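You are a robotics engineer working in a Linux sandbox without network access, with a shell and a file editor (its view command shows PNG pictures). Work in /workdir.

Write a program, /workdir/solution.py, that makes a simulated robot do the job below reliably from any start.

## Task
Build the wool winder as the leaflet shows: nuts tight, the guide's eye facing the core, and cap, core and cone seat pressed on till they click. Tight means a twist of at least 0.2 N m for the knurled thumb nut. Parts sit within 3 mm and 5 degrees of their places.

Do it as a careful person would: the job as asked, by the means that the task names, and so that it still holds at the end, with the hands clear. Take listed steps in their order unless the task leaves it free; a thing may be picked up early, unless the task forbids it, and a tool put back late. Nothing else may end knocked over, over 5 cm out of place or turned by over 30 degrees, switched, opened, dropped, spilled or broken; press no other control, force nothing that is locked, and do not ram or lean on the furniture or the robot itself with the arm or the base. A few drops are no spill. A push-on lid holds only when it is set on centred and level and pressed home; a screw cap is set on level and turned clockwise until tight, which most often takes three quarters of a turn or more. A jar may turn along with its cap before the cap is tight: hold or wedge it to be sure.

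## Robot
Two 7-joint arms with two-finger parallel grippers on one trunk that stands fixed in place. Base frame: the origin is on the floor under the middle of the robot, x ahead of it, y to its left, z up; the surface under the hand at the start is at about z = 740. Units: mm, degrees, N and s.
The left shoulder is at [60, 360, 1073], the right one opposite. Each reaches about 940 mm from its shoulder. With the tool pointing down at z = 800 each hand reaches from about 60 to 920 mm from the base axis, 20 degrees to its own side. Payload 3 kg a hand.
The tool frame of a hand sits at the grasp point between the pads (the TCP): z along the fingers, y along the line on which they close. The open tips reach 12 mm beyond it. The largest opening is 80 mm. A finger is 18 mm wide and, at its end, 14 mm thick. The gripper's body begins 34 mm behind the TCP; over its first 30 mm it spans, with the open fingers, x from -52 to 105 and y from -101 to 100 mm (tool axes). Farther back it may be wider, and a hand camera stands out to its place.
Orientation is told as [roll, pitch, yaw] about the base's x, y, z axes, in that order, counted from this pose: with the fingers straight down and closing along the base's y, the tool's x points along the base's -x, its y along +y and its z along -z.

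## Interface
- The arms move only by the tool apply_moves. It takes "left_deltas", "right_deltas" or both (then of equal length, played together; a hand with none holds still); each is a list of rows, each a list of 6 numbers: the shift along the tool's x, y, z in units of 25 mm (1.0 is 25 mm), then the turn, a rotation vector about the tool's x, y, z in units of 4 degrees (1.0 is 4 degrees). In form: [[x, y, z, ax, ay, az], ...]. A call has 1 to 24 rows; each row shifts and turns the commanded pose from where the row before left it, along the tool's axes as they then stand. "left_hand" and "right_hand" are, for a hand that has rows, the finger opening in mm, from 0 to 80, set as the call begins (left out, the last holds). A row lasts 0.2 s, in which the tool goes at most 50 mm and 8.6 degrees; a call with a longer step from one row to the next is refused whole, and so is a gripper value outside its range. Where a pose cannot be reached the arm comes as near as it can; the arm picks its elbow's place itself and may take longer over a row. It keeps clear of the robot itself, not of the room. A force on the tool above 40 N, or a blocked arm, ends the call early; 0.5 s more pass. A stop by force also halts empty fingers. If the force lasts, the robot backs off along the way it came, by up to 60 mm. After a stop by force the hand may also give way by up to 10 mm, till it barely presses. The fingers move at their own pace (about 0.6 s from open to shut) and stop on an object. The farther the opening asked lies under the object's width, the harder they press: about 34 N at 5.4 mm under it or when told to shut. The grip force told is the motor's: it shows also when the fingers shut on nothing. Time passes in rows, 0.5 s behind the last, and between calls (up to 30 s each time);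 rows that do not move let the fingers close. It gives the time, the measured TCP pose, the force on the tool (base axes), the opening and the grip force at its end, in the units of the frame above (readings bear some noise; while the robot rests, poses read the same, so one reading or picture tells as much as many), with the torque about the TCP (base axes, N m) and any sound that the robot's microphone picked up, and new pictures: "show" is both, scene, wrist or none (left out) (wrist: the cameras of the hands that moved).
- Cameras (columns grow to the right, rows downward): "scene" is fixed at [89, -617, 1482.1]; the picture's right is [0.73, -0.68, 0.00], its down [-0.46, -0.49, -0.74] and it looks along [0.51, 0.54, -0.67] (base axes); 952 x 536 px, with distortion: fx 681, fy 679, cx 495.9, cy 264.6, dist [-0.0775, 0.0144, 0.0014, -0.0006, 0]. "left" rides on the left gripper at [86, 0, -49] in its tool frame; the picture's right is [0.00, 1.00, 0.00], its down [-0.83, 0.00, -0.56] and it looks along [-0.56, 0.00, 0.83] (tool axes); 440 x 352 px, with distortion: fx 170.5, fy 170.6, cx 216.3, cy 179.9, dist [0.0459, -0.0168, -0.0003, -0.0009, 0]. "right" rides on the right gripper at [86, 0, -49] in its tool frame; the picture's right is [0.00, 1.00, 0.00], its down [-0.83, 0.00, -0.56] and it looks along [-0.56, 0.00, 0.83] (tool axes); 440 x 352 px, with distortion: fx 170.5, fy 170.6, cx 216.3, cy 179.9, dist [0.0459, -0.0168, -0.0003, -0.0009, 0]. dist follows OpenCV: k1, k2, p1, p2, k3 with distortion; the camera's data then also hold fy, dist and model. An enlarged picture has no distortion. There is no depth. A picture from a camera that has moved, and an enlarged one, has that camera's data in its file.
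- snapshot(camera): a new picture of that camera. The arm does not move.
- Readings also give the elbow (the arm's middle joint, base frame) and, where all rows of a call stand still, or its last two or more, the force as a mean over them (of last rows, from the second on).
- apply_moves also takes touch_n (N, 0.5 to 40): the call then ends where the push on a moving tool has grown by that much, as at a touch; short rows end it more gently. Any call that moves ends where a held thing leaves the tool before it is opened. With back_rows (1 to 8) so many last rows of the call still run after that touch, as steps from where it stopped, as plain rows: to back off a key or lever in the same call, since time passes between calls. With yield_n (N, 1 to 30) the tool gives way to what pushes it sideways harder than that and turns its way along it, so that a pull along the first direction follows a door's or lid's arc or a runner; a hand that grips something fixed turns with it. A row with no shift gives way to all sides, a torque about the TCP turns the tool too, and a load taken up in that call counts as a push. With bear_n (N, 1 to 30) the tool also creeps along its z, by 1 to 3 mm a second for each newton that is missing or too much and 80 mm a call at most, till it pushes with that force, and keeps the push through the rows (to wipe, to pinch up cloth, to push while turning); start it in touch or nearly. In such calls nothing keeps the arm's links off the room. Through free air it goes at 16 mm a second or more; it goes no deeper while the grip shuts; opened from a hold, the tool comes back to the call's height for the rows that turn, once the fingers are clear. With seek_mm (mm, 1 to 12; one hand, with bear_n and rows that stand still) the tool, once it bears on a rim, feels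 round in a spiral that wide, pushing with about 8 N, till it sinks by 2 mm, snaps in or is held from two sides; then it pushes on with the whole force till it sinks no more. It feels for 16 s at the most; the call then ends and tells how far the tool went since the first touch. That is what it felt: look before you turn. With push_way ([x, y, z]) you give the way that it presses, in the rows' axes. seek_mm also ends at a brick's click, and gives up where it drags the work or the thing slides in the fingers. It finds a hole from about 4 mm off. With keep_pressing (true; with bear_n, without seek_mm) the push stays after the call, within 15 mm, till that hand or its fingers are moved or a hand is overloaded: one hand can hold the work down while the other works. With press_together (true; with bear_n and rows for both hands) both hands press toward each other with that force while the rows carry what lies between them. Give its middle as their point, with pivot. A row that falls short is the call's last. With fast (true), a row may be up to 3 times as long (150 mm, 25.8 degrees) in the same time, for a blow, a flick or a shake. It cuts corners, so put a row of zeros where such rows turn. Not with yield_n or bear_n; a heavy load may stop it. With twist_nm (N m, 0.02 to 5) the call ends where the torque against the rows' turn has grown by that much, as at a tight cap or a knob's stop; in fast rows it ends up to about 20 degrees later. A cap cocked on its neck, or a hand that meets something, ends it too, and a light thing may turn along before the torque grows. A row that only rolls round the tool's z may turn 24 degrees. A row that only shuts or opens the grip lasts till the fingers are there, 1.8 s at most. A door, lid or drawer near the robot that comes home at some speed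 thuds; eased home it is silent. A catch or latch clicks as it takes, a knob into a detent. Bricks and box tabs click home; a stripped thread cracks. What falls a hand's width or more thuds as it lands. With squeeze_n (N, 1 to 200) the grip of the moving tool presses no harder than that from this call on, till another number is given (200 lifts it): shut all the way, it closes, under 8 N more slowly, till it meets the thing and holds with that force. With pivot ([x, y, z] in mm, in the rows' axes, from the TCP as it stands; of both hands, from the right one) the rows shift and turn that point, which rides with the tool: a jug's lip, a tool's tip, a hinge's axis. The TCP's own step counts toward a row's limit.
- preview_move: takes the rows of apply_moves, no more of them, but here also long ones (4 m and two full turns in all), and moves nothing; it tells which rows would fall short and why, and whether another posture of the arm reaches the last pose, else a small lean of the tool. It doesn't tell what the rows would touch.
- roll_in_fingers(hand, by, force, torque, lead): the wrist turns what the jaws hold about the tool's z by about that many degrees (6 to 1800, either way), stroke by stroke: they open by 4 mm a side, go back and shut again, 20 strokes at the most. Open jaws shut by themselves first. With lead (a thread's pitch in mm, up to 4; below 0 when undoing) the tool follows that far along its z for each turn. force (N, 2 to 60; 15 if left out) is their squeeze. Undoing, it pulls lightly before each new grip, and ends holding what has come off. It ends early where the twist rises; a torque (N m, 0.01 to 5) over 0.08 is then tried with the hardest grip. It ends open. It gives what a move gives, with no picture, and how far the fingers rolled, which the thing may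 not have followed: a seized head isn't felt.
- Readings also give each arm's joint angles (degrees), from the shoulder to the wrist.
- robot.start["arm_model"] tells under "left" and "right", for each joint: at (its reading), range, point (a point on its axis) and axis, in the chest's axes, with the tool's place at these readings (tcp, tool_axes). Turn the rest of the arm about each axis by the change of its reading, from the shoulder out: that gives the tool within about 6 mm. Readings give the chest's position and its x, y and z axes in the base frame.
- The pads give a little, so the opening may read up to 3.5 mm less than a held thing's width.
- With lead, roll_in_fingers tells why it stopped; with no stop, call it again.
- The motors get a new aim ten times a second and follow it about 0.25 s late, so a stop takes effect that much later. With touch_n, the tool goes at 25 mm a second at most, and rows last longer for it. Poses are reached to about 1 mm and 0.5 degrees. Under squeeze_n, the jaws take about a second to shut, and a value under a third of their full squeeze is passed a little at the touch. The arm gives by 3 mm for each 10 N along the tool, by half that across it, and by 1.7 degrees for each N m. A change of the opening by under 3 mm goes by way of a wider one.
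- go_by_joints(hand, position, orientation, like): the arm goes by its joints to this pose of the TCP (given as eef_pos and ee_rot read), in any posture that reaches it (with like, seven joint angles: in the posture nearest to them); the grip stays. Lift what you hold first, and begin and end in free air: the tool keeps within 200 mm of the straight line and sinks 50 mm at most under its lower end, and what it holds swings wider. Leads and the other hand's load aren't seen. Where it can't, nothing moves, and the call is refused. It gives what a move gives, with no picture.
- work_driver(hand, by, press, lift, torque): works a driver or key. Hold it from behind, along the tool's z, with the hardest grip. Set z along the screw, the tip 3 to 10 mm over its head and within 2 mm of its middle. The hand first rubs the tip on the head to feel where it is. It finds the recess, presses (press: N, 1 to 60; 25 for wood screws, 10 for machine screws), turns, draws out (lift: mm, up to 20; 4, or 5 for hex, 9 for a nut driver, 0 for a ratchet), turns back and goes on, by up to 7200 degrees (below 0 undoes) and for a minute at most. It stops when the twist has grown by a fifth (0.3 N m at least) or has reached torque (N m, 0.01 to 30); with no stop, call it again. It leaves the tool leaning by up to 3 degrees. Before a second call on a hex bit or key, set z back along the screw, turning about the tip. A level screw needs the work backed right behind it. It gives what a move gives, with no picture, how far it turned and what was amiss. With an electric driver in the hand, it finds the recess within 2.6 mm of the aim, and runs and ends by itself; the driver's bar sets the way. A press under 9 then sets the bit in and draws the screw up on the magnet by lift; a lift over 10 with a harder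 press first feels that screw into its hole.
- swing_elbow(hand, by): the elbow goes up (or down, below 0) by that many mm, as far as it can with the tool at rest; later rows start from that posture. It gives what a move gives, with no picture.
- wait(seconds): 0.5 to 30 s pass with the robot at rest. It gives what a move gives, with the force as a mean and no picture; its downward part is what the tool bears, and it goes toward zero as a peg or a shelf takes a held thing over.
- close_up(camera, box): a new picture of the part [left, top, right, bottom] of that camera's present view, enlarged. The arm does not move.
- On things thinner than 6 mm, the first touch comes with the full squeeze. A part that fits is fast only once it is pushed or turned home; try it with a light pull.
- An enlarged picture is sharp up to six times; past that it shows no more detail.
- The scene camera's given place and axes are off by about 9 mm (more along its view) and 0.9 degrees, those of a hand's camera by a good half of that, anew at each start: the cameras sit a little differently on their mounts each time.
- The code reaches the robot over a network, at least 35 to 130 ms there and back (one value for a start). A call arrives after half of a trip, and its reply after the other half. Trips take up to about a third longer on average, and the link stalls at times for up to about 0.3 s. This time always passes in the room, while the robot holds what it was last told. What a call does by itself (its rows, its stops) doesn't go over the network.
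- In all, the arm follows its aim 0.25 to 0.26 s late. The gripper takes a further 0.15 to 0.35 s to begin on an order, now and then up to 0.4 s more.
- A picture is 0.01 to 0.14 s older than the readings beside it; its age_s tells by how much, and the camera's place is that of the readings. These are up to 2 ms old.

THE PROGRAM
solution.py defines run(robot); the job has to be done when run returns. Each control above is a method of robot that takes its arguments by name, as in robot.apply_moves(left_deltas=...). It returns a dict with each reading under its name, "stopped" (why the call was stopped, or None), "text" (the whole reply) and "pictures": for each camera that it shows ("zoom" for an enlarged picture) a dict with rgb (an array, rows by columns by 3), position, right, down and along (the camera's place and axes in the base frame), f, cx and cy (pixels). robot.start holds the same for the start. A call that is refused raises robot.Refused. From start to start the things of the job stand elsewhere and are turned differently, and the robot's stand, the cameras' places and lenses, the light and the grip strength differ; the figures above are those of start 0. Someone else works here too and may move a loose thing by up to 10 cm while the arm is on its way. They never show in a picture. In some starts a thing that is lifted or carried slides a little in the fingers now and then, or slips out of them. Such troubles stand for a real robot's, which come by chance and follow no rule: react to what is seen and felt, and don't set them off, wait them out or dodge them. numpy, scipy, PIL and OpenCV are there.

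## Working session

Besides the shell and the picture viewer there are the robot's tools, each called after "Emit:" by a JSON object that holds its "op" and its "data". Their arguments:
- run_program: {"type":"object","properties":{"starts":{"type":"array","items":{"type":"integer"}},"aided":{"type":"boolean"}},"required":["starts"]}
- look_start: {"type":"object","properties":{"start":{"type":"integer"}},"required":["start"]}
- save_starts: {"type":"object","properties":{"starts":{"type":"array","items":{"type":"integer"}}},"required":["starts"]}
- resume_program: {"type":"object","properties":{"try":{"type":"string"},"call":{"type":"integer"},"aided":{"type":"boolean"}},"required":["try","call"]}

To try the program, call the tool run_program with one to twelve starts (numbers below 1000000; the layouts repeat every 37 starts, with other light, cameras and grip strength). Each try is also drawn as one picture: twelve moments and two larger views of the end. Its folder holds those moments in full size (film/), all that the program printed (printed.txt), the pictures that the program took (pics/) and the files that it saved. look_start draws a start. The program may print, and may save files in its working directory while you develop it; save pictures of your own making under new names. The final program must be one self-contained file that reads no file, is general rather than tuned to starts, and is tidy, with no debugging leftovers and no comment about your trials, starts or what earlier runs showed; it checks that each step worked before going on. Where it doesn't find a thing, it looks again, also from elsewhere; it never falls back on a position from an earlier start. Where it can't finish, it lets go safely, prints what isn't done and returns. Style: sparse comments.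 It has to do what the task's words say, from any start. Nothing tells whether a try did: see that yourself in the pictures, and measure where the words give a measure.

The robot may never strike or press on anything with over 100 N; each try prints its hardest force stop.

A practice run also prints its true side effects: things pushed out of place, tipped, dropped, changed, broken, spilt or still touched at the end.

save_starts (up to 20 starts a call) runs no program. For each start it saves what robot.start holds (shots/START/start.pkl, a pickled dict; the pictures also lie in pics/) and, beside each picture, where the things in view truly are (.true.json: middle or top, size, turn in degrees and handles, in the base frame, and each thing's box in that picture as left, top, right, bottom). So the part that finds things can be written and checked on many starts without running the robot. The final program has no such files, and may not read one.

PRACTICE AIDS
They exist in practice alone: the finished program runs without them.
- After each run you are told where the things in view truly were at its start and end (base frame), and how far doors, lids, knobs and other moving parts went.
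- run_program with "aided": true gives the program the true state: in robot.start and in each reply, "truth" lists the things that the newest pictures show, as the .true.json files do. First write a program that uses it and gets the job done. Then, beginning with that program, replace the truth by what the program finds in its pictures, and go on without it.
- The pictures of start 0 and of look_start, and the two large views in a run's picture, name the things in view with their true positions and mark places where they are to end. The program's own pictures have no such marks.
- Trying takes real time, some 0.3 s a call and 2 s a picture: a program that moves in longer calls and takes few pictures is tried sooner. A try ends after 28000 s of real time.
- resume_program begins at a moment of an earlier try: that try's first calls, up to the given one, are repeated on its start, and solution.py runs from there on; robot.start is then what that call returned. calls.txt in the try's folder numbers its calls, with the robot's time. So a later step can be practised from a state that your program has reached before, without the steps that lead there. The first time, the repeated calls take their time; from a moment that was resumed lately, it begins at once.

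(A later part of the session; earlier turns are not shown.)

```bash
cd /workdir/dev; cat m_job.py
```

```text
# ---------------------------------------------------------------- grips

Grips = namedtuple('Grips', 'p R width cost')
Move = namedtuple('Move', 'arm grip width goal seat then', defaults=(None, None, None))
LEANS = (0, 8, 16, 24, 32, 40, 48, 56, 65, 75, 90, 105, 120, 135, 150, 165, 180)
SLACK = 12.0
NUT_GRIP = 17.0
TIGHT = (0.3, 0.23)
ROCKING = (-12, 12)
SURE, LIKELY, DOUBTFUL = 0.45, 0.35, 0.27
PROBES = ((0, 0), (0, 0), (2, 0), (-2, 0), (0, 1.5), (0, -1.5), (4, 0), (-4, 0), (2, 2), (-2, -2), (2, -2), (-2, 2))
DRAGS = at_height(polygon(45, 16), 0)
PATIENCE = 22


def slanting_grips():
    """Grips askew across the cover, for when it leans with one long edge on something."""
    rows, (_, half, middle) = [], COVER.corners.max(0) - COVER.middle
    for u, skew, lean, depth, end in itertools.product(range(-48, 145, 4), np.arange(-27.5, 28, 5), (-8, 0, 8),
                                                       (1.5, 2.5, 3.5), (0, 180)):
        R = turn([skew, 0, 0]) @ turn([0, lean, 0]) @ rot_z(end) @ TOOL_DOWN
        edge = abs(np.array([0, half, np.copysign(middle, skew)]) @ R[:, 2])
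        if 2 * edge + depth < 20:
            cost = abs(u - COVER.mass[0]) / 50 + abs(skew) / 20 + 3.5 - depth
            rows.append(([u, 0, middle] + R[:, 2] * (edge + depth - 12), R, 51.0, cost))
    return Grips(*map(np.array, zip(*rows)))


@functools.lru_cache(None)
def grips_of(kind, twist):
    """All the tool poses, in the part's frame, in which the pads hold it and nothing else meets it."""
    if kind is COVER and twist:
        return slanting_grips()
    cloud, columns = thinned(kind.cloud, 4.5), []
    for rank, hold in enumerate(kind.holds):
        heights = np.arange(hold.z0 - 8, hold.z1 + 9, np.clip((hold.z1 - hold.z0) // 5, 1, 3))
        lean, z, off = (x.ravel() for x in np.meshgrid(np.unique(np.outer((1, -1), LEANS))[1:], heights, (0, 4, 7, 10)))
        R = Rotation.from_euler('y', lean[:, None], degrees=True).as_matrix() @ TOOL_DOWN
        p = np.c_[off * np.sign(lean), 0 * z, z]
        line = (at_height(np.zeros((40, 2)), 0) + np.outer(np.linspace(hold.z0, hold.z1, 40), UP) - p[:, None]) @ R
        contact = ((abs(line[..., 0]) < 7.5) & (abs(line[..., 2] - 1.75) < 8.75)).mean(1) * (hold.z1 - hold.z0)
        cost = 1.5 * rank + np.maximum(min(hold.z1 - hold.z0, 13) - contact, 0) / 5 + off / 8
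        cost -= 0.01 * (z - hold.z1) * np.cos(np.radians(lean))
        keep = (contact > 3.2) & ((off == 0) | (abs(abs(lean) - 90) < 70))
        p, R, cost, free = p[keep], R[keep], cost[keep], None
        for angle in np.add(hold.turns, twist * kind.round):
            at, Q = Pose([*hold.at, 0], rot_z(angle))(p), rot_z(angle) @ R
            if free is None or not kind.round:
                x, y, z = ((cloud - at[:, None]) @ Q).transpose(2, 0, 1)
                free = ~((abs(x) < 11) & (z < 13) & (abs(y) > hold.width / 2 + 1.2)
                         | (z < np.where(abs(x) < 26, -31, -42)) & (x > -60)).any(1)
                hiding = ((x > 25) & (z < -25) & (abs(y) < 12)).any(1)
            columns.append((at[free], Q[free], np.full(free.sum(), hold.width), (cost + 2 * hiding)[free]))
    return Grips(*map(np.concatenate, zip(*columns)))


def lean_of(R):
    return np.degrees(np.arccos(np.clip(-R[..., 2, 2], -1, 1)))


class Planner:
    """Chooses an arm and a grip with which a thing can be taken where it lies and let go at one of some goals."""

    TIPS = np.array([(x, y, 12) for x in (-9, 9) for y in (-14, -1, 1, 14)], float)
    BODY = np.array([(x, y, -34) for x in (-22, 22) for y in (-100, -50, 0, 50, 100)] + [(115, 0, -44)], float)

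    def __init__(self, world, thing, without=(), twist=0):
        self.world, self.thing = world, thing
        self.grips, self.terrain = grips_of(thing.kind, twist), world.terrain(thing, *without)

    def costs(self, arm, pose, index, lean=58.0, give=0.0):
        p, R = pose(self.grips.p[index]), pose.R @ self.grips.R[index]
        cost = np.where(lean_of(R) < lean, (lean_of(R) / 18) ** 2 + arm.strain(p, R, give), np.inf)
        easy = np.isfinite(cost)
        tips = self.TIPS + np.sign(self.TIPS * [0, 1, 0]) * (self.grips.width[index][easy, None, None] + SLACK) / 2
        points = np.concatenate([tips, np.broadcast_to(self.BODY, (len(tips), *self.BODY.shape))], 1)
        gap, roomy = (self.terrain.gap(x @ R[easy].transpose(0, 2, 1) + p[easy, None])
                      for x in (points, tips + np.sign(tips) * [4, 4, 0]))
        cost[easy] += np.where(gap > 0.9, np.maximum(3 - gap, 0) / 3 + 0.8 * (roomy < 0), np.inf)
        return cost, arm.posture(p, R)[1]

    def taking(self, arm, pose, give=0.0):
        """The costs of all grips on the thing where it lies, more for those like one that has failed."""
        cost, roll = self.costs(arm, pose, slice(None), give=give)
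        easy = np.isfinite(cost)
        p, R = pose(self.grips.p[easy]), pose.R @ self.grips.R[easy]
        gap = self.terrain.gap(arm.wrist(p, R), True) if easy.any() else 0
        cost[easy] += np.where(gap > 0, np.maximum(25 - gap, 0) / 8, np.inf)
        for miss in self.world.misses:
            cost[easy] += 2 * ((R * miss.R).sum((1, 2)) > 2.75) * (np.linalg.norm(p - miss.p, axis=1) < 30)
        return cost, roll

    def clear(self, arm, tool, width):
        cloud, way = hand_cloud(min(width + SLACK, 80)), [backed(tool, by) for by in (0, 13, 40)]
        return (self.terrain.gap(arm.wrist(*stacked(way)), True).min() > 0
                and all(self.terrain.gap(pose(cloud)) > 0.9 for pose in way))

    def choose(self, arms, goals, lean=58.0, limit=99.0, give=0.0, start=None):
        """The cheapest move; goals are poses with their own costs."""
        grips, start, tried = self.grips, start or self.thing.pose, {}
        taking = [self.taking(arm, start, give) for arm in arms]
        for bound in (1.5, 4.0, 30.0):
            rows = []
            for a, (arm, (cost, roll)) in enumerate(zip(arms, taking)):
                index = np.flatnonzero(cost + grips.cost < bound)
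                here = arm.posture(arm.aim.p, arm.aim.R)[1]
                first = (cost + grips.cost + abs(roll - here) / 250)[index] + norm(arm.aim.p - start.p) / 1500
                for g, (goal, extra) in enumerate(goals):
                    last, end = self.costs(arm, goal, index, lean)
                    total = first + last + extra + abs(end - roll[index]) / 150
                    rows.append(np.c_[total, np.full((len(index), 2), (a, g)), index][total < limit])
            rows = np.vstack(rows)
            for total, *choice in rows[rows[:, 0].argsort()]:
                a, g, i = map(int, choice)
                if total > bound + 2.5 or len(tried) > 2500:
                    break
                grip, width = Pose(grips.p[i], grips.R[i]), grips.width[i]
                for key, tool in (((a, i), start @ grip), ((a, i, g), goals[g][0] @ grip)):
                    if key not in tried:
                        tried[key] = self.clear(arms[a], tool, width)
                    if not tried[key]:
                        break
                else:
                    tools = [start @ grip, goals[g][0] @ grip]
                    if self.reaches(arms[a], tools, tried):
                        return Move(arms[a], grip.inv, width, goals[g][0])
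        return None

    def choose_pair(self, arms):
        """A move in which one hand takes the thing and the other then takes it over, from its top."""
        grips, start, tried, options = self.grips, self.thing.pose, {}, []
        upright = np.flatnonzero(lean_of(grips.R) < 10)
        upright = upright[grips.cost[upright].argsort()][:400]
        for arm in arms:
            cost = self.taking(arm, start)[0] + grips.cost
            order = cost.argsort()[:np.isfinite(cost).sum()]
            sorts = np.c_[grips.p[order, 2], grips.R[order, 2, 2], grips.R[order, 2, 0], grips.width[order]]
            for i in order[np.sort(np.unique(sorts.round(2), axis=0, return_index=True)[1])][:60]:
                first, width = Pose(grips.p[i], grips.R[i]), grips.width[i]
                if self.clear(arm, start @ first, width):
                    cloud = first(np.r_[fingers(width).cloud(4), fingers(width).corners, PALM.cloud(20)])
                    for k in upright:
                        second = Pose(grips.p[k], grips.R[k])
                        bodies = fingers(grips.width[k]), fingers(grips.width[k] + SLACK), PALM
                        if all(body.distance(second.inv(cloud)).min() > 3.2 for body in bodies):
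                            then = Move(self.world.other(arm), second.inv, grips.width[k])
                            options.append((cost[i] + grips.cost[k], Move(arm, first.inv, width, then=then)))
                            break
        return next((move for _, move in sorted(options, key=by_first)
                     if self.reaches(move.arm, [start @ move.grip.inv], tried)), None)

    def place(self, arm, goals):
        """The cheapest goal for a thing that is held already."""
        options = []
        for goal, extra in goals:
            tool = goal @ arm.grip.inv
            cost = extra + arm.strain(tool.p, tool.R) + arm.effort(tool)
            if np.isfinite(cost) and self.clear(arm, tool.raised(6), arm.held_width):
                options.append((cost, goal))
        return min(options, key=by_first)[1] if options else None

    def reaches(self, arm, tools, tried):
        for tool in tools:
            key = (arm.side, *np.round(tool.p / 15), *np.round(tool.R.ravel() * 8))
            if key not in tried and (lean_of(tool.R) > 20 or arm.strain(tool.p, tool.R) > 1):
                self.world.park(self.world.other(arm))
                tried[key] = arm.would_reach(tool.raised(60), tool)
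            if not tried.get(key, True):
                return False
        return True


# ---------------------------------------------------------------- the job

class Job:
    def __init__(self, robot):
        self.robot, self.world, self.seats = robot, World(robot), leaflet_steps()
        self.lost, self.tries, self.clicks = None, 0, 0
        self.failures = Trouble, robot.Refused, ValueError, cv2.error

    def seated(self, kind):
        return next(seat.thing for seat in self.seats if seat.kind is kind)

    def spot(self, seat):
        return self.world.base.pose @ Pose([*seat.at, seat.height])

    def turns(self, seat):
        """The first of the turns about the upright in which a part fits its seat, and the step between them."""
        kind = seat.kind
        if kind not in KEYED:
            return 0, 15 if kind.round else kind.period
        mate, step = KEYED[kind]
        yaw = self.seated(mate).pose.yaw - self.world.base.pose.yaw
        return (180 - step * (0.5 + yaw / TOOTH[mate]) if kind in TOOTH else yaw), step

    def goals(self, seat):
        kind, (first, step) = seat.kind, self.turns(seat)
        poses = [self.spot(seat).raised(seat.drop) @ Pose(R=rot_z(first + a)) for a in range(0, 360, step)]
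        if kind.flips and seat.thing is None:
            poses += [pose @ Pose(UP * kind.height, turn([180, 0, 0])) for pose in poses]
        return [(pose, (kind is CRANK) * angle_between(pose.R[:, 0], -self.world.base.pose.R[:, 0]) / 60)
                for pose in poses]

    def free_spots(self, thing, rest=None, tilts=(0,)):
        """Poses in which a thing could be let go on the bare table, where both arms reach."""
        kind, terrain = thing.kind, self.world.terrain(thing)
        if kind is COVER:
            stand, goals = self.world.parts(STAND)[0].pose.raised(14), []
            for shift, end, flip, tilt in itertools.product((0, -26, 26), (0, 180), (0, 180), (0, -20, 20)):
                pose = kind.resting(rot_z(end) @ turn([flip + tilt, 0, 0]), 0)
                pose = pose.shifted(((kind.middle + [shift, 0, 0]) - pose(kind.middle)) * [1, 1, 0])
                goals.append((stand @ pose, (abs(shift) + abs(tilt)) / 15))
            return goals
        spots = at_height(list(itertools.product(range(380, 720, 20), range(-300, 301, 20))), TABLE)
        inside = [cv2.pointPolygonTest(np.float32(self.world.table), tuple(spot[:2]), True) for spot in spots]
        spare = np.minimum(terrain.room(spots), inside) - np.ptp(kind.corners, axis=0).max() / 2
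        far = np.max([np.linalg.norm(spots - arm.shoulder, axis=1) for arm in self.world.arms], 0)
        cost = (np.maximum(55 - spare, 0) / 10 + np.maximum(far - 770, 0) / 15 + 99 * (spare < 12)
                + np.linalg.norm(spots - thing.centre, axis=1) / 400)
        if thing.hinders:
            cost += np.maximum(400 - np.linalg.norm(spots - thing.hinders.centre, axis=1), 0) / 20
        goals = []
        for _ in range(3):
            i = cost.argmin()
            for yaw, tilt, flip in itertools.product(range(0, 360, 30), tilts, (0, 180)[:1 + kind.flips]):
                pose = kind.resting(rot_z(yaw) @ turn([0, tilt + flip, 0]) @ (kind.rests[0] if rest is None else rest))
                goals.append((pose.shifted((spots[i] - pose(kind.middle)) * [1, 1, 0]), cost[i] - cost.min()))
            cost[np.linalg.norm(spots - spots[i], axis=1) < 90] += 50
        return goals

    # finding

    def forget(self, thing):
        self.lost = thing
        if thing.seat:
            thing.seat.thing, thing.seat.done = None, False
        self.world.things.remove(thing)

    def loose(self, kind):
        """A thing of this kind that is yet to be fitted."""
        world = self.world
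        for effort in range(5):
            things = [thing for thing in world.parts() if thing.seat is None and kind in thing.scores]
            if things:
                return max(things, key=lambda thing: thing.scores[kind] - max(thing.scores.values())
                           - 0.001 * norm(thing.centre - world.base.centre) / 100)
            for thing in world.parts():
                unsure = effort > 1 and thing.scores[thing.kind] < 2 and thing.kind not in (COVER, GUIDE)
                if thing.seat is None and (unsure or effort and thing.kind in alikes(kind)):
                    self.forget(thing)
            world.search(kind, effort)
        self.tries += PATIENCE // 2
        raise Trouble(f'no {kind.name} is in sight')

    # taking and letting go

    def plan(self, thing, seat, arms):
        """A move straight to the seat or, failing that, to a spot from which it is easier."""
        planner = Planner(self.world, thing)
        move = seat and planner.choose(arms, self.goals(seat), 1.0 if seat.finish == 'screw' else 34.0, 12.0)
        if move:
            return move._replace(seat=seat)
        kind, spots = thing.kind, self.free_spots(thing)
        rocking = self.free_spots(thing, tilts=ROCKING) if kind in (SPACER, CAP, SPRING, NUT) else spots
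        return (self.fetch(thing, arms, spots) or planner.choose(arms, rocking) or planner.choose_pair(arms)
                or self.detour(planner, arms, rocking))

    def fetch(self, thing, arms, spots, without=()):
< truncated lines 271-506 >
...usable:
            world.shade([view], Thing(CAP, Pose(top)), [world.base])
            shift = refine([view], BASE, arm.base, (0.7, 0.7, 0.01, 0.001, 0.001, 0.001)).p - arm.base.p
        note('  base shift', usable, shift)
        if kind in KEYED:
            self.verify(view, self.seated(KEYED[kind][0]))
        doubtful = [other for other in beneath if check and (self.verify(view, other.thing) or 1) < DOUBTFUL]
        if doubtful:
            self.inspect(doubtful)
            return self.aim(arm, seat, goal, False)
        return self.nearest(seat, thing.pose).shifted(shift + arm.base.p - world.base.pose.p)

    def nearest(self, seat, pose):
        goal = min((goal for goal, _ in self.goals(seat)), key=lambda goal: norm(turn_of(goal.R.T @ pose.R)))
        free = seat.kind.round and seat.kind not in KEYED
        return Pose(goal.p, swing(pose.axis, goal.axis) @ pose.R) if free else goal

    def verify(self, view, thing):
        """How well a picture shows a thing on its seat; None if it cannot tell."""
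        kind = thing.kind
        view.blockers = []
        whole = len(Edges(view, kind.shape, thing.pose).points)
        self.world.shade([view], thing)
        if len(Edges(view, kind.shape, thing.pose).points) < max(20, 0.3 * whole):
            return None
        span = TOOTH[kind] - 1 if kind is WHITE_GEAR else kind.period if kind.round else 18  # its hexagon is too faint
        start = snap(view, kind, spins(kind, thing.pose, 1.5, span), 1.5)
        pose = refine([view], kind, start, (0.7, 0.7, 0.7, 0.2, 0.2, 3))
        fit = support([view], kind, pose) / kind.clarity
        note('  verify', kind.name, fit, pose.p - thing.pose.p, 'turn', wrap(pose.yaw - thing.pose.yaw))
        if fit > LIKELY:
            thing.pose = Pose(thing.pose.p, rot_z(pose.yaw - thing.pose.yaw) @ thing.pose.R)
        return fit

    def insert(self, arm, seat, goal):
        thing, kind = arm.load, seat.kind
        middle = goal(kind.middle)[2]
        self.bring(arm, goal.raised(seat.entry + 5 - seat.height - seat.drop))
        depth = {'screw': 8.0, 'press': 6.0}.get(seat.finish, 2.0)
        step = KEYED[kind][1] if kind in KEYED else 0
        wiggles = iter(step * np.array([1, -2, 3, -4, 5]) / 6)
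        for _ in range(9):
            left = self.lower(arm, middle - 1.5 * (not seat.drop)) - 1.5 * (not seat.drop)
            note('  lowered', left, 'force', arm.force, 'off', (thing.pose.p - goal.p)[:2])
            if left < depth:
                return
            arm.seek()
            before, left = left, thing.centre[2] - middle
            note('  sought', left, 'force', arm.force, 'off', (thing.pose.p - goal.p)[:2], arm.text.split('\n')[0][:150])
            if norm((thing.pose.p - goal.p)[:2]) > 5.8:
                break
            if left < depth:
                return
            if left > before - 1.5:
                angle = next(wiggles, None) if step and left < 14 else None
                if angle is None:
                    break
                arm.go([arm.pose.raised(3), goal.raised(left + 3).turned(UP * (wrap(thing.pose.yaw - goal.yaw) + angle))
                        @ arm.grip.inv])
        arm.go(arm.pose.raised(seat.entry + 12 - seat.height - left), mm=10)
        raise Trouble(f'the {kind.name} did not go on')

    def plug(self, arm, seat, goal):
        """Feels for the guide's socket with light touches, since a push would slide its eye in the fingers."""
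        thing, depth = arm.load, seat.entry - seat.height
        for offset in PROBES:
            self.bring(arm, goal.raised(depth + 6).shifted(arm.aim.R[:, :2] @ offset))
            left = self.lower(arm, goal(GUIDE.middle)[2] - 1.5, 4.0, 1.1) - 1.5
            note('  plug', offset, left, 'force', arm.force, 'off', (thing.pose.p - goal.p)[:2])
            if left < 5 and norm((thing.pose.p - goal.p)[:2]) < 6:
                return
            on_rim = abs(left - depth) < 5
            arm.grip = arm.pose.inv @ thing.pose.raised((depth - left) * on_rim)
            arm.go(arm.aim.raised(max(depth - left, 0) + 6), mm=10)
            self.feel_load(arm, arm.look(thing.corners), on_rim)
        raise Trouble('the yarn guide did not go in')

    def fit(self, seat):
        thing = self.loose(seat.kind)
        move = self.take(thing, seat)
        if move is None:
            return
        arm, goal = move.arm, move.goal
        if move.then:
            self.hand_over(arm, move.then)
            arm = move.then.arm
            goal = Planner(self.world, thing).place(arm, self.goals(seat)) if seat.kind is GUIDE else None
        if not goal or not (move.seat or move.then):
            return self.set_down(arm, goal)
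        if seat.kind is PLATTER:
            self.read_socket(arm)
            goal = self.nearest(seat, goal @ move.grip.inv @ arm.grip)
        goal = self.aim(arm, seat, goal)
        clicks = arm.clicks
        (self.plug if seat.kind is GUIDE else self.insert)(arm, seat, goal)
        for _ in range(3 * (seat.kind is COVER)):  # one end may hang on its stud's shoulder
            arm.seek()
            note('  settled', thing.centre[2] - goal(COVER.middle)[2], arm.text.split('\n')[0][:150])
            if thing.centre[2] - goal(COVER.middle)[2] < 1:
                break
        above = thing.centre[2] - goal(seat.kind.middle)[2] if seat.finish else -seat.drop
        turned = wrap(thing.pose.yaw - goal.yaw) * (seat.kind not in (COVER, GUIDE))
        self.let_go(arm)
        thing.pose, thing.seat, seat.thing = goal.raised(above).turned(UP * turned), seat, thing
        seat.done = seat.finish is None or seat.finish == 'press' and arm.clicks > clicks
        if (self.verify(arm.look(thing.corners), thing) or 0) < SURE:
            self.inspect([seat])

    def inspect(self, seats):
        """Looks, from several sides if need be, whether the parts on these seats are there."""
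        views = []
        for thing in [seat.thing for seat in seats if seat.thing]:
            fits, own = [self.verify(view, thing) for view in views if view.scale(thing.centre) > 2.5], []
            while max(fits := list(filter(None, fits)), default=0) < SURE and len(own) < (3 if fits else 1):
                own.append(self.world.visit(thing.centre, 160, 60, seen_from=own, pitches=(20, 35, 0), thing=thing))
                fits.append(self.verify(own[-1], thing))
            views += own
            if fits and max(fits) < SURE and np.mean(fits) < LIKELY:
                self.forget(thing)
                raise Trouble(f'the {thing.kind.name} is not on its seat')

    def read_socket(self, arm):
        """Shows the platter's underside to the other hand, to learn how its hexagon is turned."""
        other, thing, upright = self.world.other(arm), arm.load, arm.aim
        turns = [arm.grip.R @ rot_z(a) @ turn([0, 16, 0]) for a in range(0, 360, 90)]
        self.meet(arm, [Pose(arm.grip.p - R @ (170 * LENS.axis + LENS.p), R) for R in turns], 80)
        view = other.look(thing.corners, 6)
        pose = refine([view], PLATTER, snap(view, PLATTER, [thing.pose], 8.0, view.pose.R.T[:2]), (2, 2, 2, 3, 3, 3))
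        turns = spins(SOCKET_RIM, pose, 1.0)
        fits = [support([view], SOCKET_RIM, snap(view, SOCKET_RIM, [p], 1.0, view.pose.R.T[:2])) for p in turns]
        pose = refine([view], SOCKET_RIM, turns[int(np.argmax(fits))], (1, 1, 1, 2, 2, 2))
        note('socket', support([view], PLATTER, pose), max(fits), np.median(fits), pose.p - thing.pose.p)
        arm.grip = arm.grip @ Pose(R=rot_z((thing.pose.inv @ pose).yaw))
        self.world.park(other)
        self.world.travel(arm, Pose(arm.aim.p, upright.R))

    def press(self, seat):
        """Presses a part home with the shut fingertips."""
        world, thing = self.world, seat.thing
        home = self.spot(seat).p
        arm, tool = self.fingertips(world.terrain(thing), [home + UP * thing.kind.height], 4)
        world.travel(arm, tool.raised(thing.pose.p[2] - home[2] + 8), 0)
        arm.pause(opening=0)
        clicks = arm.clicks
        for force in (30, 38):
            arm.go(tool.raised(-14), mm=1.5, touch_n=force)
            above = arm.pose.p[2] - tool.p[2]
            note('  pressed', above, arm.force, [x for x in arm.text.split('\n') if 'heard' in x])
            arm.go(tool.raised(30), mm=20)
            if above < -3:
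                self.forget(thing)
                raise Trouble(f'the {thing.kind.name} is not on its seat')
            if arm.clicks > clicks:
                break
        if arm.clicks <= clicks and above > 2:
            raise Trouble(f'the {thing.kind.name} did not click')
        thing.pose, seat.done = Pose(home, thing.pose.R), True

    def sweep(self, seat):
        """The arm that can turn farthest on a nut in one stroke, and the turns between which it can."""
        terrain, options, yaws = self.world.terrain(), [], np.arange(-180, 180, 4)
        tools = [pointing_down(self.spot(seat).p + UP * NUT_GRIP, yaw) for yaw in yaws]
        clear = np.array([terrain.gap(np.r_[tool.shifted((5, 5, 0))(HAND_CLOUD), tool.shifted((-5, 5, 0))(HAND_CLOUD),
                                            tool.shifted((0, -7, 0))(HAND_CLOUD)]) > 4 for tool in tools])
        for arm in self.world.arms:
            free = clear & (arm.strain(*stacked(tools)) < 2.2)
            for ok, run in itertools.groupby((arm.sign * arm.posture(*stacked(tools))[1]).argsort(), free.__getitem__):
                run = list(run)
                if ok:
                    span = 4 * len(run) - 4
                    options.append((span - 12 * arm.effort(tools[run[-1]]), arm, yaws[run[-1]], span))
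        return max(options, key=by_first)[1:]

    def screw(self, seat):
        """Runs a nut down in long strokes with a light grip, and tries it with the hardest where it gets stiff."""
        thing, (arm, yaw, span) = seat.thing, self.sweep(seat)
        note('screw', arm.side, yaw, span, thing.pose.p - self.spot(seat).p)
        width, home, strokes = NUT.holds[0].width, self.spot(seat), int(3400 / span)

        def turn_back():
            turned = wrap(yaw - arm.pose.yaw + 10) + 170
            thing.pose = thing.pose.raised(-min(turned / 360, thing.pose.p[2] - home.p[2]))
            note('  stroke', turned, 'z', arm.pose.p[2] - TABLE - NUT_GRIP, 'w', arm.width, arm.force, arm.torque, arm.stopped)
            arm.pause(opening=width + 7, squeeze_n=200)
            arm.roll(-turned)
            arm.go(pointing_down(thing.pose.p + UP * NUT_GRIP, yaw))

        self.world.travel(arm, pointing_down(thing.pose.p + UP * (NUT_GRIP + 25), yaw), width + SLACK)
        arm.go(arm.aim.raised(-25), mm=5, touch_n=10)
        for stroke in range(strokes):
            arm.pause(opening=0, squeeze_n=12)
            arm.go(arm.aim.raised(-span / 360))
            running = arm.roll(span, twist_nm=0.1)
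            turn_back()
            for torque in TIGHT * (not running or stroke == strokes - 1):
                if arm.tighten(min(span, 100), torque):
                    arm.go(backed(arm.pose, 42), mm=20)
                    thing.pose, seat.done = home, True
                    return
                turn_back()
        raise Trouble('the nut is not tight yet')

    def recover(self, trouble):
        """Frees the hands after a step that went wrong."""
        for arm in self.world.arms:
            arm.rebase()
            if arm.load and isinstance(trouble, Slipped):
                thing, arm.load = arm.load, None
                self.forget(thing)
            meeting = norm(arm.pose.p - self.world.other(arm).pose.p) < 110
            if not arm.load and (meeting or self.world.terrain().gap(arm.pose(hand_cloud(arm.width)), True) < 20):
                arm.go(backed(arm.pose, 90 if meeting else 45), mm=15)
        if isinstance(trouble, Blocked):
            for arm in self.world.arms:
                high = arm.pose.raised(max(TABLE + 270 - arm.pose.p[2], 0))
                arm.go([high, high.shifted((min(640 - high.p[0], 0), 0, 0))], mm=30)
                arm.unwind()

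    def step(self):
        """Does the next thing that the job needs; tells whether there was any."""
        world = self.world
        clicks, self.clicks = self.clicks, sum(arm.clicks for arm in world.arms)
        for seat in self.seats:
            seat.done &= seat.finish != 'press' or self.clicks >= clicks  # a pop: one of them has come loose
        holding = [arm for arm in world.arms if arm.load]
        seat = next((seat for seat in self.seats if not seat.done), None)
        wound = [arm for arm in world.arms if arm.wound and norm(arm.pose.p - arm.park.p) > 40]
        if not world.surveyed:
            world.survey(self.tries)
        elif holding:
            self.set_down(holding[0])
        elif wound:
            world.park(wound[0])
        elif self.lost and world.lacks(self.lost.kind):
            thing, self.lost = self.lost, None
            world.search(thing.kind, near=thing.centre)
        elif seat is None:
            self.inspect([seat for seat in self.seats if not self.locked(seat)])
            for arm in world.arms:
                world.park(arm)
            return False
        elif seat.thing:
            getattr(self, seat.finish)(seat)
        elif above := [other for other in self.seats if other.thing and other.covers(seat)]:
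            self.put_aside(above[-1].thing)
        else:
            self.fit(seat)
        return True

    def locked(self, seat):
        return any((other.finish == 'screw' and other.thing or other.finish and other.done)
                   and (other is seat or other.covers(seat)) for other in self.seats)

    def build(self):
        trouble, record = None, 0
        while self.tries < PATIENCE:
            try:
                if trouble:
                    self.recover(trouble)
                trouble = None
                if not self.step():
                    return
            except self.failures as error:
                trouble = error
                note('TROUBLE', repr(trouble), [(a.side, a.pose.p, a.stopped) for a in self.world.arms])
            done = sum(seat.done for seat in self.seats)
            self.tries, record = (0, done) if done > record else (self.tries + 1, record)
        self.give_up(trouble)

    def give_up(self, trouble):
        with contextlib.suppress(*self.failures):
            self.recover(trouble)
        for arm in self.world.arms:
            with contextlib.suppress(*self.failures):
                if arm.load:
                    self.set_down(arm)
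            with contextlib.suppress(*self.failures):
                if arm.load:
                    self.lower(arm, TABLE, 4.0)
                    self.let_go(arm)
                self.world.park(arm)
        left = [seat.kind.name for seat in self.seats if not seat.done]
        print(f'Stopped: {trouble or "too many steps"}. Not done:', ', '.join(left) or 'the last check')


def run(robot):
    Job(robot).build()
```

```bash
cd /workdir/dev; sed -n 268,510p m_job.py
```

```text
                or self.detour(planner, arms, rocking))

    def fetch(self, thing, arms, spots, without=()):
        """A move to one of these spots, if need be close to the wrist's limit."""
        for give, twist in ((0, 0), (20, 0), (20, 5), (20, 10), (45, 0)):
            move = Planner(self.world, thing, without, twist).choose(arms, spots, give=give)
            if move:
                return move
        return None

    def detour(self, planner, arms, upright):
        """A move that lays a fallen thing where it can be stood up."""
        thing = planner.thing
        rests = [turn([0, a, 0]) for a in (90, -90)] if thing.kind.round else [thing.pose.R]
        for pose, _ in (goal for rest in rests for goal in self.free_spots(thing, rest)):
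            tilted = [pose.turned(pose.R[:, 1] * a, pose(thing.kind.middle)) for a in ROCKING * thing.kind.round]
            move = planner.choose(arms, [(pose, 0)] + [(goal.raised(1.5), 3) for goal in tilted])
            if move and planner.choose(self.world.arms, upright, start=pose):
                return move
        return planner.choose(arms, self.free_spots(thing, thing.pose.R))

    def make_room(self, thing):
        """Moves away a loose part that keeps the hands from a thing; tells whether there was one."""
        world, spots = self.world, self.free_spots(thing) + self.free_spots(thing, thing.pose.R)
        gaps = {other: norm(other.centre - thing.centre) for other in world.parts() if not other.seat}
        others = [other for other in sorted(gaps, key=gaps.get) if other is not thing and gaps[other] < 400]
        for count, other in enumerate(others, 1):
            if self.fetch(thing, world.arms, spots, others[:count]):
                other.hinders = thing
                self.put_aside(other)
                return True
        return False

    def drag(self, thing):
        """Draws a thing that no grip fits toward the open, with the shut fingertips on its top."""
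        world, terrain, body = self.world, self.world.terrain(thing), thing.pose(thing.kind.cloud)
        ways = body + DRAGS[:, None] * np.array([0.3, 0.6, 1])[:, None, None, None]
        bumps = (terrain.near[terrain.cells(ways)] > ways[..., 2] + 2).mean((0, 2))
        room = np.minimum(terrain.room(ways[-1], body[:, 2].min() + 3), 35).mean(1)
        outward = np.linalg.norm(thing.centre + DRAGS - [500, 0, TABLE], axis=1)
        shift = DRAGS[(200 * bumps - room + outward / 30).argmin()]
        top = thing.pose(thing.kind.mass)
        top[2] = body[np.linalg.norm((body - top)[:, :2], axis=1) < 15, 2].max()
        arm, tool = self.fingertips(terrain, top + np.outer((0.15, 0.65, 1.15), shift), 0, range(-60, 61, 12))
        note('drag', thing.kind.name, arm.side, top, shift)
        world.travel(arm, backed(tool, 45), 0)
        arm.go(backed(tool, 12), mm=12)
        if not arm.go(backed(tool, -6), mm=2, touch_n=4):
            arm.go(arm.pose.shifted(shift), mm=5, bear_n=6, **arm.downward)
            thing.pose = thing.pose.shifted(shift)
        arm.go([arm.pose.raised(5), backed(arm.pose.raised(5), 40)], mm=20)

    def fingertips(self, terrain, points, gap, pitches=(0,)):
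        """An arm and its pose with the shut fingertips at the first of these points, with room at all of them."""
        options = []
        for arm, yaw, pitch in itertools.product(self.world.arms, range(0, 360, 15), pitches):
            tools = [pointing_down(point + UP * (15 if pitch else 12), yaw, pitch) for point in points]
            cost = arm.strain(*stacked(tools)).max() + arm.effort(tools[0]) + abs(pitch) / 10
            if np.isfinite(cost) and all(terrain.gap(np.r_[tool(hand_cloud(2 * gap)), arm.wrist(tool.p, tool.R)]) > gap
                                         for tool in tools + [backed(tools[0], 20)]):
                options.append((cost, arm, tools[0]))
        if not options:
            raise Trouble('no fingertip can get there')
        return min(options, key=by_first)[1:]

    def put_aside(self, thing):
        move = self.take(thing)
        if move:
            self.set_down(move.arm, move.goal)

    def take(self, thing, seat=None):
        """Takes a thing for a seat; gives the move, or None if the thing turns out to be of another kind."""
        world, kind = self.world, seat.kind if seat else thing.kind
        for _ in range(3):
            if not world.lies_plainly(thing) and not thing.views and not world.study(thing):
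                break
            if kind not in thing.scores:
                return None
            thing.kind = kind
            move = self.plan(thing, seat, world.arms)
            if move is None:
                if seat and self.make_room(thing):
                    continue
                if self.tries > 2 and world.level(thing.centre) != TABLE + 7 and np.ptp(thing.corners[:, 2]) < 60:
                    with contextlib.suppress(Trouble):
                        self.drag(thing)
                break
            tool, wide = backed(thing.pose @ move.grip.inv, 42), np.clip(move.width + SLACK + 8, 50, 80)
            roomy = world.terrain(thing).gap(tool(hand_cloud(wide))) > 1
            world.travel(move.arm, tool, wide if roomy else move.width + SLACK)
            if world.examine(move.arm.look(thing.corners, 13), thing):
                move = thing.kind is kind and self.plan(thing, seat, [move.arm])
                if move:
                    return self.grasp(thing, move)
            elif thing.views or not world.study(thing):
                break
        self.forget(thing)
        raise Trouble(f'the {kind.name} could not be taken')

    def grasp(self, thing, move):
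        arm, tool = move.arm, thing.pose @ move.grip.inv
        note('grasp', arm.side, thing.kind.name, 'tcp in part', move.grip.inv.p, 'lean', lean_of(tool.R), 'roll',
             arm.posture(tool.p, tool.R), 'q7', arm.joints[6])
        if norm(tool.inv(arm.aim.p)[:2]) > 3 or norm(turn_of(tool.R.T @ arm.aim.R)) > 4:
            self.world.travel(arm, backed(tool, 42), move.width + SLACK)
        arm.rebase()
        arm.go(backed(tool, 28), move.width + SLACK, mm=14)
        thing.views, thing.taken_from = [], thing.pose
        self.close_on(thing, move)
        if thing.seat:
            thing.seat.thing, thing.seat.done, thing.seat = None, False, None
        return move

    def close_on(self, thing, move):
        arm, pose = move.arm, thing.pose
        tool = pose @ move.grip.inv
        self.world.misses.append(tool)
        touched = not arm.go(tool, mm=5, touch_n=12)
        if norm(arm.pose.p - tool.p) > 6 or touched and tool.inv(arm.pose.p)[2] < -1.5:
            raise Trouble(f'the arm met something at the {thing.kind.name}')
        if touched:
            arm.go(backed(arm.pose, 1))
        arm.pause(opening=0, squeeze_n=200)
        note('  shut', arm.width, 'error', arm.pose.p - tool.p, 'force', arm.force)
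        if not max(move.width - 5, 2) < arm.width < move.width + 1.8:
            arm.pause(opening=move.width + SLACK)
            raise Trouble(f'the fingers did not get the {thing.kind.name}')
        self.world.misses.pop()
        arm.load, arm.held_width = thing, arm.width
        arm.grip = move.grip.shifted((arm.pose.inv(pose.p) - move.grip.p) * [1, 0, 1])

    def feel_load(self, arm, view, depth_known=False):
        """Fits how the load sits in the fingers."""
        kind, tool = arm.load.kind, view.hand[1]
        pose, ways = tool @ arm.grip, tool.R.T[::2] * [[1], [not depth_known]]
        spreads = (0.4, 0.25, 0.1 if depth_known else 0.8, 0.3, 1.2, 1.5 if kind.round else 0.7)
        self.world.shade([view], arm.load)
        fits, expected = [], len(Edges(view, kind.shape, pose).points) + 1
        for tilt, radius in ((0, 0.8), (24, 9.0), (72, 16.0)):
            poses = [pose.turned(tool.R[:, 1] * a, tool.p) for a in range(-tilt, tilt + 1, 4)]
            found = refine([view], kind, snap(view, kind, poses, radius, ways), spreads, tool.R)
            toll = bool(tilt) * (0.06 + 0.005 * min(norm(turn_of(found.R @ pose.R.T)), 20))
            shown = min(1.2 * len(Edges(view, kind.shape, found).points) / expected, 1)
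            fits.append((support([view], kind, found) * shown ** 0.5 - toll, found))
            fit, found = max(fits, key=by_first)
            if tilt and fit > 0.3 * kind.clarity:
                note('  load', [round(float(f), 2) for f, _ in fits], (found(kind.middle) - pose(kind.middle)) @ tool.R,
                     turn_of(found.R @ pose.R.T) @ tool.R)
                arm.grip, arm.load.pose = tool.inv @ found, found
                return
        note('  load unseen', [round(float(f), 2) for f, _ in fits])

    def bring(self, arm, pose):
        """Moves the load to a pose nearby, making up for what the arm lacks."""
        tool = pose @ arm.grip.inv
        arm.go(tool, mm=20)
        for _ in range(2):
            if norm((arm.pose.p - tool.p)[:2]) > 0.45 or norm(turn_of(tool.R.T @ arm.pose.R)) > 0.5:
                arm.rebase()
                arm.go(tool)

    def lower(self, arm, height, force=7.0, step=4.0):
        """Lowers the load's middle to a height or till it touches; gives how much is left."""
        arm.go(arm.aim.raised(height - arm.load.centre[2]), mm=step, touch_n=force)
        return arm.load.centre[2] - height

    def let_go(self, arm, back=42.0):
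        arm.load = None
        arm.pause(opening=arm.held_width + SLACK)
        above = arm.pose.raised(12 * (lean_of(arm.pose.R) < 35))
        arm.go([above, backed(above, back - above.inv(arm.pose.p)[2])], mm=16)

    def set_down(self, arm, goal=None):
        thing = arm.load
        goal = goal or Planner(self.world, thing).place(arm, self.free_spots(thing)) or thing.taken_from
        self.world.travel(arm, goal.raised(15) @ arm.grip.inv)
        self.feel_load(arm, arm.look(thing.corners))
        self.bring(arm, goal.raised(10))
        self.lower(arm, goal(thing.kind.middle)[2] - 4, 4.0)
        note('set down', thing.kind.name, thing.centre)
        self.let_go(arm)
        thing.pose = goal.shifted((thing.centre - goal(thing.kind.middle)) * [1, 1, 0])

    def meet(self, arm, seconds, opening, apart=0.0):
        """Brings the hands face to face over the table; seconds are the other one's choices in this one's frame."""
        world, other, terrain, options = self.world, self.world.other(arm), self.world.terrain(), []
        cloud = thinned(np.r_[hand_cloud(arm.width), arm.grip(arm.load.kind.cloud)], 11)
        for second in seconds:
            both = np.r_[cloud, second(thinned(hand_cloud(80), 11))]
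            facing = swing(unit(UP - second.axis), [0, -arm.sign, 0])
            for x, y, spin in itertools.product((430, 500, 570), (-100, 0, 100), range(0, 360, 30)):
                tool = Pose([x, y, TABLE], turn([0, spin, 0]) @ facing)
                wrists = [hand.wrist(pose.p, pose.R) for hand, pose in ((arm, tool), (other, tool @ second))]
                tool = tool.raised(20 - terrain.gap(np.vstack([tool(both), *wrists]), True))
                tools = (tool, backed(tool @ second, apart))
                cost = sum(20 * hand.strain(pose.p, pose.R) + 12 * hand.effort(pose) + lean_of(pose.R)
                           for hand, pose in zip((arm, other), tools))
                options.append((cost + tool.p[2], tools))
        for cost, (tool, second) in sorted(options, key=by_first)[:40]:
            aside = [tool.shifted((0, 110 * arm.sign, 0))] * int(arm.sign * (arm.aim.p[1] - tool.p[1]) < 110)
            aside = [pose.raised(max(20 - terrain.gap(pose(cloud), True), 0)) for pose in aside]
            if np.isinf(cost) or not arm.would_reach(*aside, tool):
                continue
            for pose in aside:
                world.travel(arm, pose)
            if other.would_reach(backed(second, 60), second):
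                note('meeting', tool.p, tool.axis, tool.R[:, 0], second.p, second.axis, second.R[:, 0], len(aside))
                world.travel(other, backed(second, 60 * bool(apart)), opening, alone=False)
                return world.travel(arm, tool, alone=False)
        raise Trouble('the hands cannot meet')

    def hand_over(self, giver, move):
        """Turns a thing over by passing it to the other hand."""
        thing, taker = giver.load, move.arm
        self.meet(giver, [giver.grip @ move.grip.inv], move.width + SLACK, 40)
        self.feel_load(giver, giver.look(thing.corners))
        taker.rebase()
        taker.go(backed(thing.pose @ move.grip.inv, 28), mm=14)
        self.close_on(thing, move)
        self.let_go(giver, 90)

    # fitting

    def aim(self, arm, seat, goal, check=True):
        """Looks past the load at its seat and the parts there, and gives the pose in which it will fit."""
        world, thing, kind = self.world, arm.load, seat.kind
        tool = goal.raised(seat.entry + 11 - seat.height - seat.drop) @ arm.grip.inv
        way, spare = (world.base.pose.R[:, 1], 50) if kind is COVER else (unit(tool.R[:, 0] * [1, 1, 0]), 16)
        aside = tool.shifted(-way * (((goal(kind.corners) - goal.p) @ way).max() + spare))
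        usable = np.isfinite(arm.strain(aside.p, aside.R)) and world.terrain().gap(
            aside(np.r_[hand_cloud(arm.width), arm.grip(kind.cloud)])) > 4
        world.travel(arm, aside if usable else tool)
        beneath = [other for other in self.seats if other.thing and not self.locked(other) and seat.covers(other)
                   and (kind is COVER or other.at == seat.at)]
        top = self.spot(seat).raised(seat.entry - seat.height).p
        view = arm.look(np.r_[thing.corners, [top, top - 25 * UP] + [other.thing.centre for other in beneath]], 14)
        self.feel_load(arm, view)
        shift = np.zeros(3)
        if usable:
            world.shade([view], Thing(CAP, Pose(top)), [world.base])
            shift = refine([view], BASE, arm.base, (0.7, 0.7, 0.01, 0.001, 0.001, 0.001)).p - arm.base.p
        note('  base shift', usable, shift)
        if kind in KEYED:
```

```bash
cd /workdir/dev; cat m_arm.py
```

```text
# ---------------------------------------------------------------- the arms

LENS = Pose([86, 0, -49], np.array([[0, 1, 0], [-0.829, 0, -0.559], [-0.559, 0, 0.829]]).T)
STRETCH = 711.0
ROLLS = (-197.0, 107.0)


class Trouble(Exception):
    """A step did not work; it may be tried again."""


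class Slipped(Trouble):
    pass


class Blocked(Trouble):
    pass


def note(*words):
    pass


@functools.lru_cache(None)
def fingers(opening):
    shape, h = Shape(), opening / 2
    for side in (1, -1):
        tip = rectangle(-9, 9, side * h, side * (h + 14.5))
        knuckle = rectangle(-10.5, 10.5, side * (h + 9), side * (h + 27.5))
        shape.solid(tip, -8, 12).solid(knuckle, -34, -22)
        shape.pieces.append(np.r_[at_height(knuckle, -22), at_height(tip, -8)])
    return shape


PALM = (Shape().solid(rectangle(-23, 23, -101, 101), -70, -34).solid(rectangle(-32, 32, -101, 101), -100, -55)
        .solid(rectangle(-56, -23, -17, 17), -90, -50).solid(rectangle(68, 116, -23, 23), -97, -44)
        .solid(rectangle(23, 68, -20, 20), -100, -62))
WRIST = (Shape().solid(polygon(52, 12), -170, -100).solid(rectangle(-35, 35, -95, 95), -165, -100)
         .solid(polygon(75, 12), -280, -170))
HAND_CLOUD = np.r_[PALM.cloud(8), WRIST.cloud(25)]
HAND_CLOUD = HAND_CLOUD[np.maximum(PALM.distance(HAND_CLOUD), -HAND_CLOUD[:, 2] - 101) > -1]
# balls that fill the wrist's bend and the forearm's end: outward from the tool's axis, aside, toward the elbow
BEND = np.array([(88, 10, 0), (88, -35, 0), (88, -80, 0), (78, 35, 0), (60, -100, 0), (105, -45, 0), (88, -20, 70)])
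UNDERSIDE = np.r_[at_height(polygon(16, 4), -52), at_height(polygon(40, 9), -35)]
FINGER_CLOUD = np.r_[fingers(0).cloud(4.5), fingers(0).corners]
FINGER_CLOUD = FINGER_CLOUD[np.abs(FINGER_CLOUD[:, 1]) > 3]


def hand_cloud(opening):
    return np.r_[FINGER_CLOUD + np.sign(FINGER_CLOUD) * [0, opening / 2, 0], HAND_CLOUD]


def pointing_down(p, yaw=0.0, pitch=0.0):
    return Pose(p, rot_z(yaw) @ turn([0, pitch, 0]) @ TOOL_DOWN)


def backed(tool, by):
    return tool.shifted(-tool.axis * by)


def stacked(poses):
    return np.array([pose.p for pose in poses]), np.array([pose.R for pose in poses])


class Arm:
    def __init__(self, robot, side):
        self.robot, self.side, self.sign = robot, side, 1 if side == 'left' else -1
        self.shoulder = np.array([60.0, 360.0 * self.sign, 1073.0])
        self.park = pointing_down([430, 480 * self.sign, 1030])
        self.camera, self.optics = Camera(), robot.start['pictures'][side]
        self.load = self.grip = self.base = None
        self.clicks = 0
        self.read(robot.start)
        self.aim, self.held_width = self.pose, 0.0

    def read(self, reply):
        def reading(name):
            return reply[f'{self.side}_{name}']

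        R = Rotation.from_euler('xyz', reading('ee_rot'), degrees=True).as_matrix() @ TOOL_DOWN
        self.pose, self.joints = Pose(reading('eef_pos'), R), list(reading('joint angles'))
        self.force, self.torque = np.array(reading('contact_force')), np.array(reading('wrist_torque'))  # dev
        self.width, self.text, self.stopped = reading('gripper_width'), reply['text'], reply['stopped']
        heard = str(reply.get('heard'))
        self.clicks += heard.count('snap') - heard.count('pop')
        if self.load:
            self.load.pose = self.pose @ self.grip

    def posture(self, p, R):
        """How far the arm is stretched and its last joint is turned with the tool at these poses."""
        z = R[..., 2]
        back = self.shoulder - (p - 207 * z)
        along = (back * z).sum(-1)
        stretch = np.hypot(np.linalg.norm(back - along[..., None] * z, axis=-1) - 88, along)
        back = back + 150 * UP
        roll = self.sign * np.degrees(np.arctan2((back * R[..., 1]).sum(-1), (back * R[..., 0]).sum(-1)))
        return stretch, wrap(roll + 45) - 45

    def wrist(self, p, R):
        """Points under the wrist's bend, with the tool at these poses; near the level it may flip downward."""
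        z = R[..., 2]
        back = unit(self.shoulder + 150 * UP - (p - 207 * z))
        aside = unit(np.cross(z, back))
        bend = BEND @ np.stack([np.cross(aside, z), aside, back], -2)
        flipped = np.where(z[..., None, 2:] > -0.45, -120 * UP, bend[..., :1, :])
        centres = np.concatenate([bend, flipped], -2) + (p - 207 * z)[..., None, :]
        return (centres[..., None, :] + UNDERSIDE).reshape(*p.shape[:-1], -1, 3)

    def strain(self, p, R, give=0.0):
        """Zero for easy poses, more near the arm's limits, infinite beyond them."""
        stretch, roll = self.posture(p, R)
        room = np.minimum(roll - ROLLS[0], ROLLS[1] - roll) - 20 * np.hypot(R[..., 0, 2], R[..., 1, 2])
        cost = np.maximum(stretch - 685, 0) / 12 + np.maximum(30 - room, 0) / 15
        return np.where((stretch < STRETCH) & (stretch > 230) & (room > -give), cost, np.inf)

    def effort(self, goal):
        """Roughly the seconds that it takes to get to a pose."""
        rolls = self.posture(*stacked([self.aim, goal]))[1]
        return max(norm(goal.p - self.aim.p) / 240, abs(rolls[1] - rolls[0]) / 42) / 3

    def glide(self, a, b):
        """Poses from a to b, rolling the way that the last joint allows."""
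        lean = turn_of(swing(a.axis, b.axis))
        spin = Pose(R=(turn(lean) @ a.R).T @ b.R).yaw
        options = []
        for angle in (spin, spin - np.copysign(360, spin)):
            count = int(max(norm(b.p - a.p) / 8, np.hypot(angle, norm(lean)) / 2.5)) + 2
            poses = [Pose(a.p + t * (b.p - a.p), turn(t * lean) @ a.R @ rot_z(t * angle))
                     for t in np.linspace(0, 1, count)]
            options.append((np.abs(np.diff(self.posture(*stacked(poses))[1])).max() > 90, abs(angle), poses))
        return min(options, key=lambda option: option[:2])[2]

    def rows(self, path, mm, degrees):
        """Rows along a path, none longer than given; a pose given twice is a stop at a corner."""
        rows, last, spent = [], self.aim, 0.0

        def step_to(pose):
            nonlocal last, spent
            rows.append(np.r_[last.inv(pose.p) / 25, turn_of(last.R.T @ pose.R) / 4].tolist())
            last, spent = pose, 0.0

        for a, b in zip([self.aim] + path, path):
            vector = turn_of(a.R.T @ b.R)
            length, done = max(norm(b.p - a.p) / mm, norm(vector) / degrees), 0.0
            while spent + length - done > 1:
                done += 1 - spent
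                step_to(Pose(a.p + (b.p - a.p) * done / length, a.R @ turn(vector * done / length)))
            spent += length - done
            if a is b and spent:
                step_to(b)
                step_to(b)
        step_to(path[-1])
        return rows

    def play(self, rows, opening=None, **options):
        """Plays rows; tells whether they ran to their end."""
        if opening is not None:
            options[f'{self.side}_hand'] = float(np.clip(opening, 0, 80))
        for i in range(0, len(rows), 24):
            self.read(self.robot.apply_moves(**{f'{self.side}_deltas': rows[i:i + 24]}, **options))
            for row in np.array(rows[i:i + 24]):
                self.aim = self.aim @ Pose(row[:3] * 25, turn(row[3:] * 4))
            cut_short = bool(self.stopped) or 'out of reach' in self.text
            if 'on the row' in self.text:
                self.aim = Pose(self.pose.p, self.aim.R if not np.any(np.array(rows)[:, 3:]) else self.pose.R)
            elif cut_short or 'bear_n' in options or 'yield_n' in options:
                self.aim = self.pose
            if self.load and self.width < max(self.held_width - 5, 2):
                raise Slipped(f'the {self.load.kind.name} left the fingers')
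            if cut_short:
                return False
        return True

    def go(self, path, opening=None, mm=48.0, degrees=8.3, **options):
        path = path if isinstance(path, list) else [path]
        return self.play(self.rows(path, mm, degrees), opening, **options)

    def pause(self, rows=1, opening=None, **options):
        return self.play([[0.0] * 6] * rows, opening, **options)

    def roll(self, angle, step=24.0, **options):
        count = int(abs(angle) / step) + 1
        return self.play([[0.0] * 5 + [float(angle) / count / 4]] * count, **options)

    @property
    def downward(self):
        down = self.aim.R.T @ -UP
        return {'push_way': down.tolist()} if down[2] < 0.999 else {}

    def seek(self):
        self.pause(2, bear_n=8, seek_mm=4, **self.downward)

    def tighten(self, angle, torque):
        """Turns a nut by an angle at most, with the hardest grip; tells whether the twist rose to this torque."""
        self.read(self.robot.roll_in_fingers(hand=self.side, by=int(angle), force=60, torque=torque, lead=1.0))
        note('  tighten', torque, [x for x in self.text.split('\n') if x.startswith(('fingers', 'stopped', 'heard'))])
        self.rebase()
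        return 'torque asked' in (self.stopped or '')

    def rebase(self):
        """Counts the next move from where the tool is, so that it makes up for the error so far."""
        self.aim = self.pose

    @property
    def wound(self):
        return abs(self.joints[0]) > 110 or max(abs(self.joints[2]), abs(self.joints[4])) > 70

    def unwind(self):
        """Goes by the joints to the parking place, with the elbow straight up."""
        like = [18.0 * self.sign, -25.0, 0.0, 148.0, 0.0, 57.0, 18.0 * self.sign]
        self.read(self.robot.go_by_joints(hand=self.side, position=self.park.p.tolist(), orientation=[0.0] * 3,
                                          like=like))
        self.rebase()

    def would_reach(self, *goals):
        path = [pose for a, b in zip((self.aim,) + goals, goals) for pose in self.glide(a, b)]
        stops = [self.aim] + path[len(path) % 20 or 1::len(path) // 20 + 1] + path[-1:]
        rows = [np.r_[a.inv(b.p) / 25, turn_of(a.R.T @ b.R) / 4].tolist() for a, b in zip(stops, stops[1:])]
        return 'would fall short' not in self.robot.preview_move(**{f'{self.side}_deltas': rows})['text']

    def picture(self, box):
        reply = self.robot.close_up(camera=self.side, box=[int(x) for x in box])
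        return View(reply['pictures']['zoom'], self.camera, (fingers(round(self.width)), self.pose))

    def look(self, points, margin=8.0):
        """An enlarged picture that holds these points."""
        q = (self.pose @ LENS @ Pose(self.camera.mount[:3], turn(self.camera.mount[3:6]))).inv(points)
        depth = np.maximum(q[:, 2:], 20)
        flat = q[:, :2] / depth
        r2 = np.minimum((flat ** 2).sum(1, keepdims=True), 2)
        f, (k1, k2) = self.optics['f'], self.optics['dist'][:2]
        pixels = f * flat * (1 + k1 * r2 + k2 * r2 ** 2) + [self.optics['cx'], self.optics['cy']]
        size = np.array(self.optics['rgb'].shape[1::-1])
        low, high = (np.clip(x, 0, size) for x in (pixels.min(0), pixels.max(0)))
        extent = size * np.clip(((high - low + 2 * f * margin / depth.mean()) / size).max(), 1 / 5.5, 1)
        corner = np.clip((low + high - extent) / 2, 0, size - extent)
        return self.picture(np.r_[corner, corner + extent])
```

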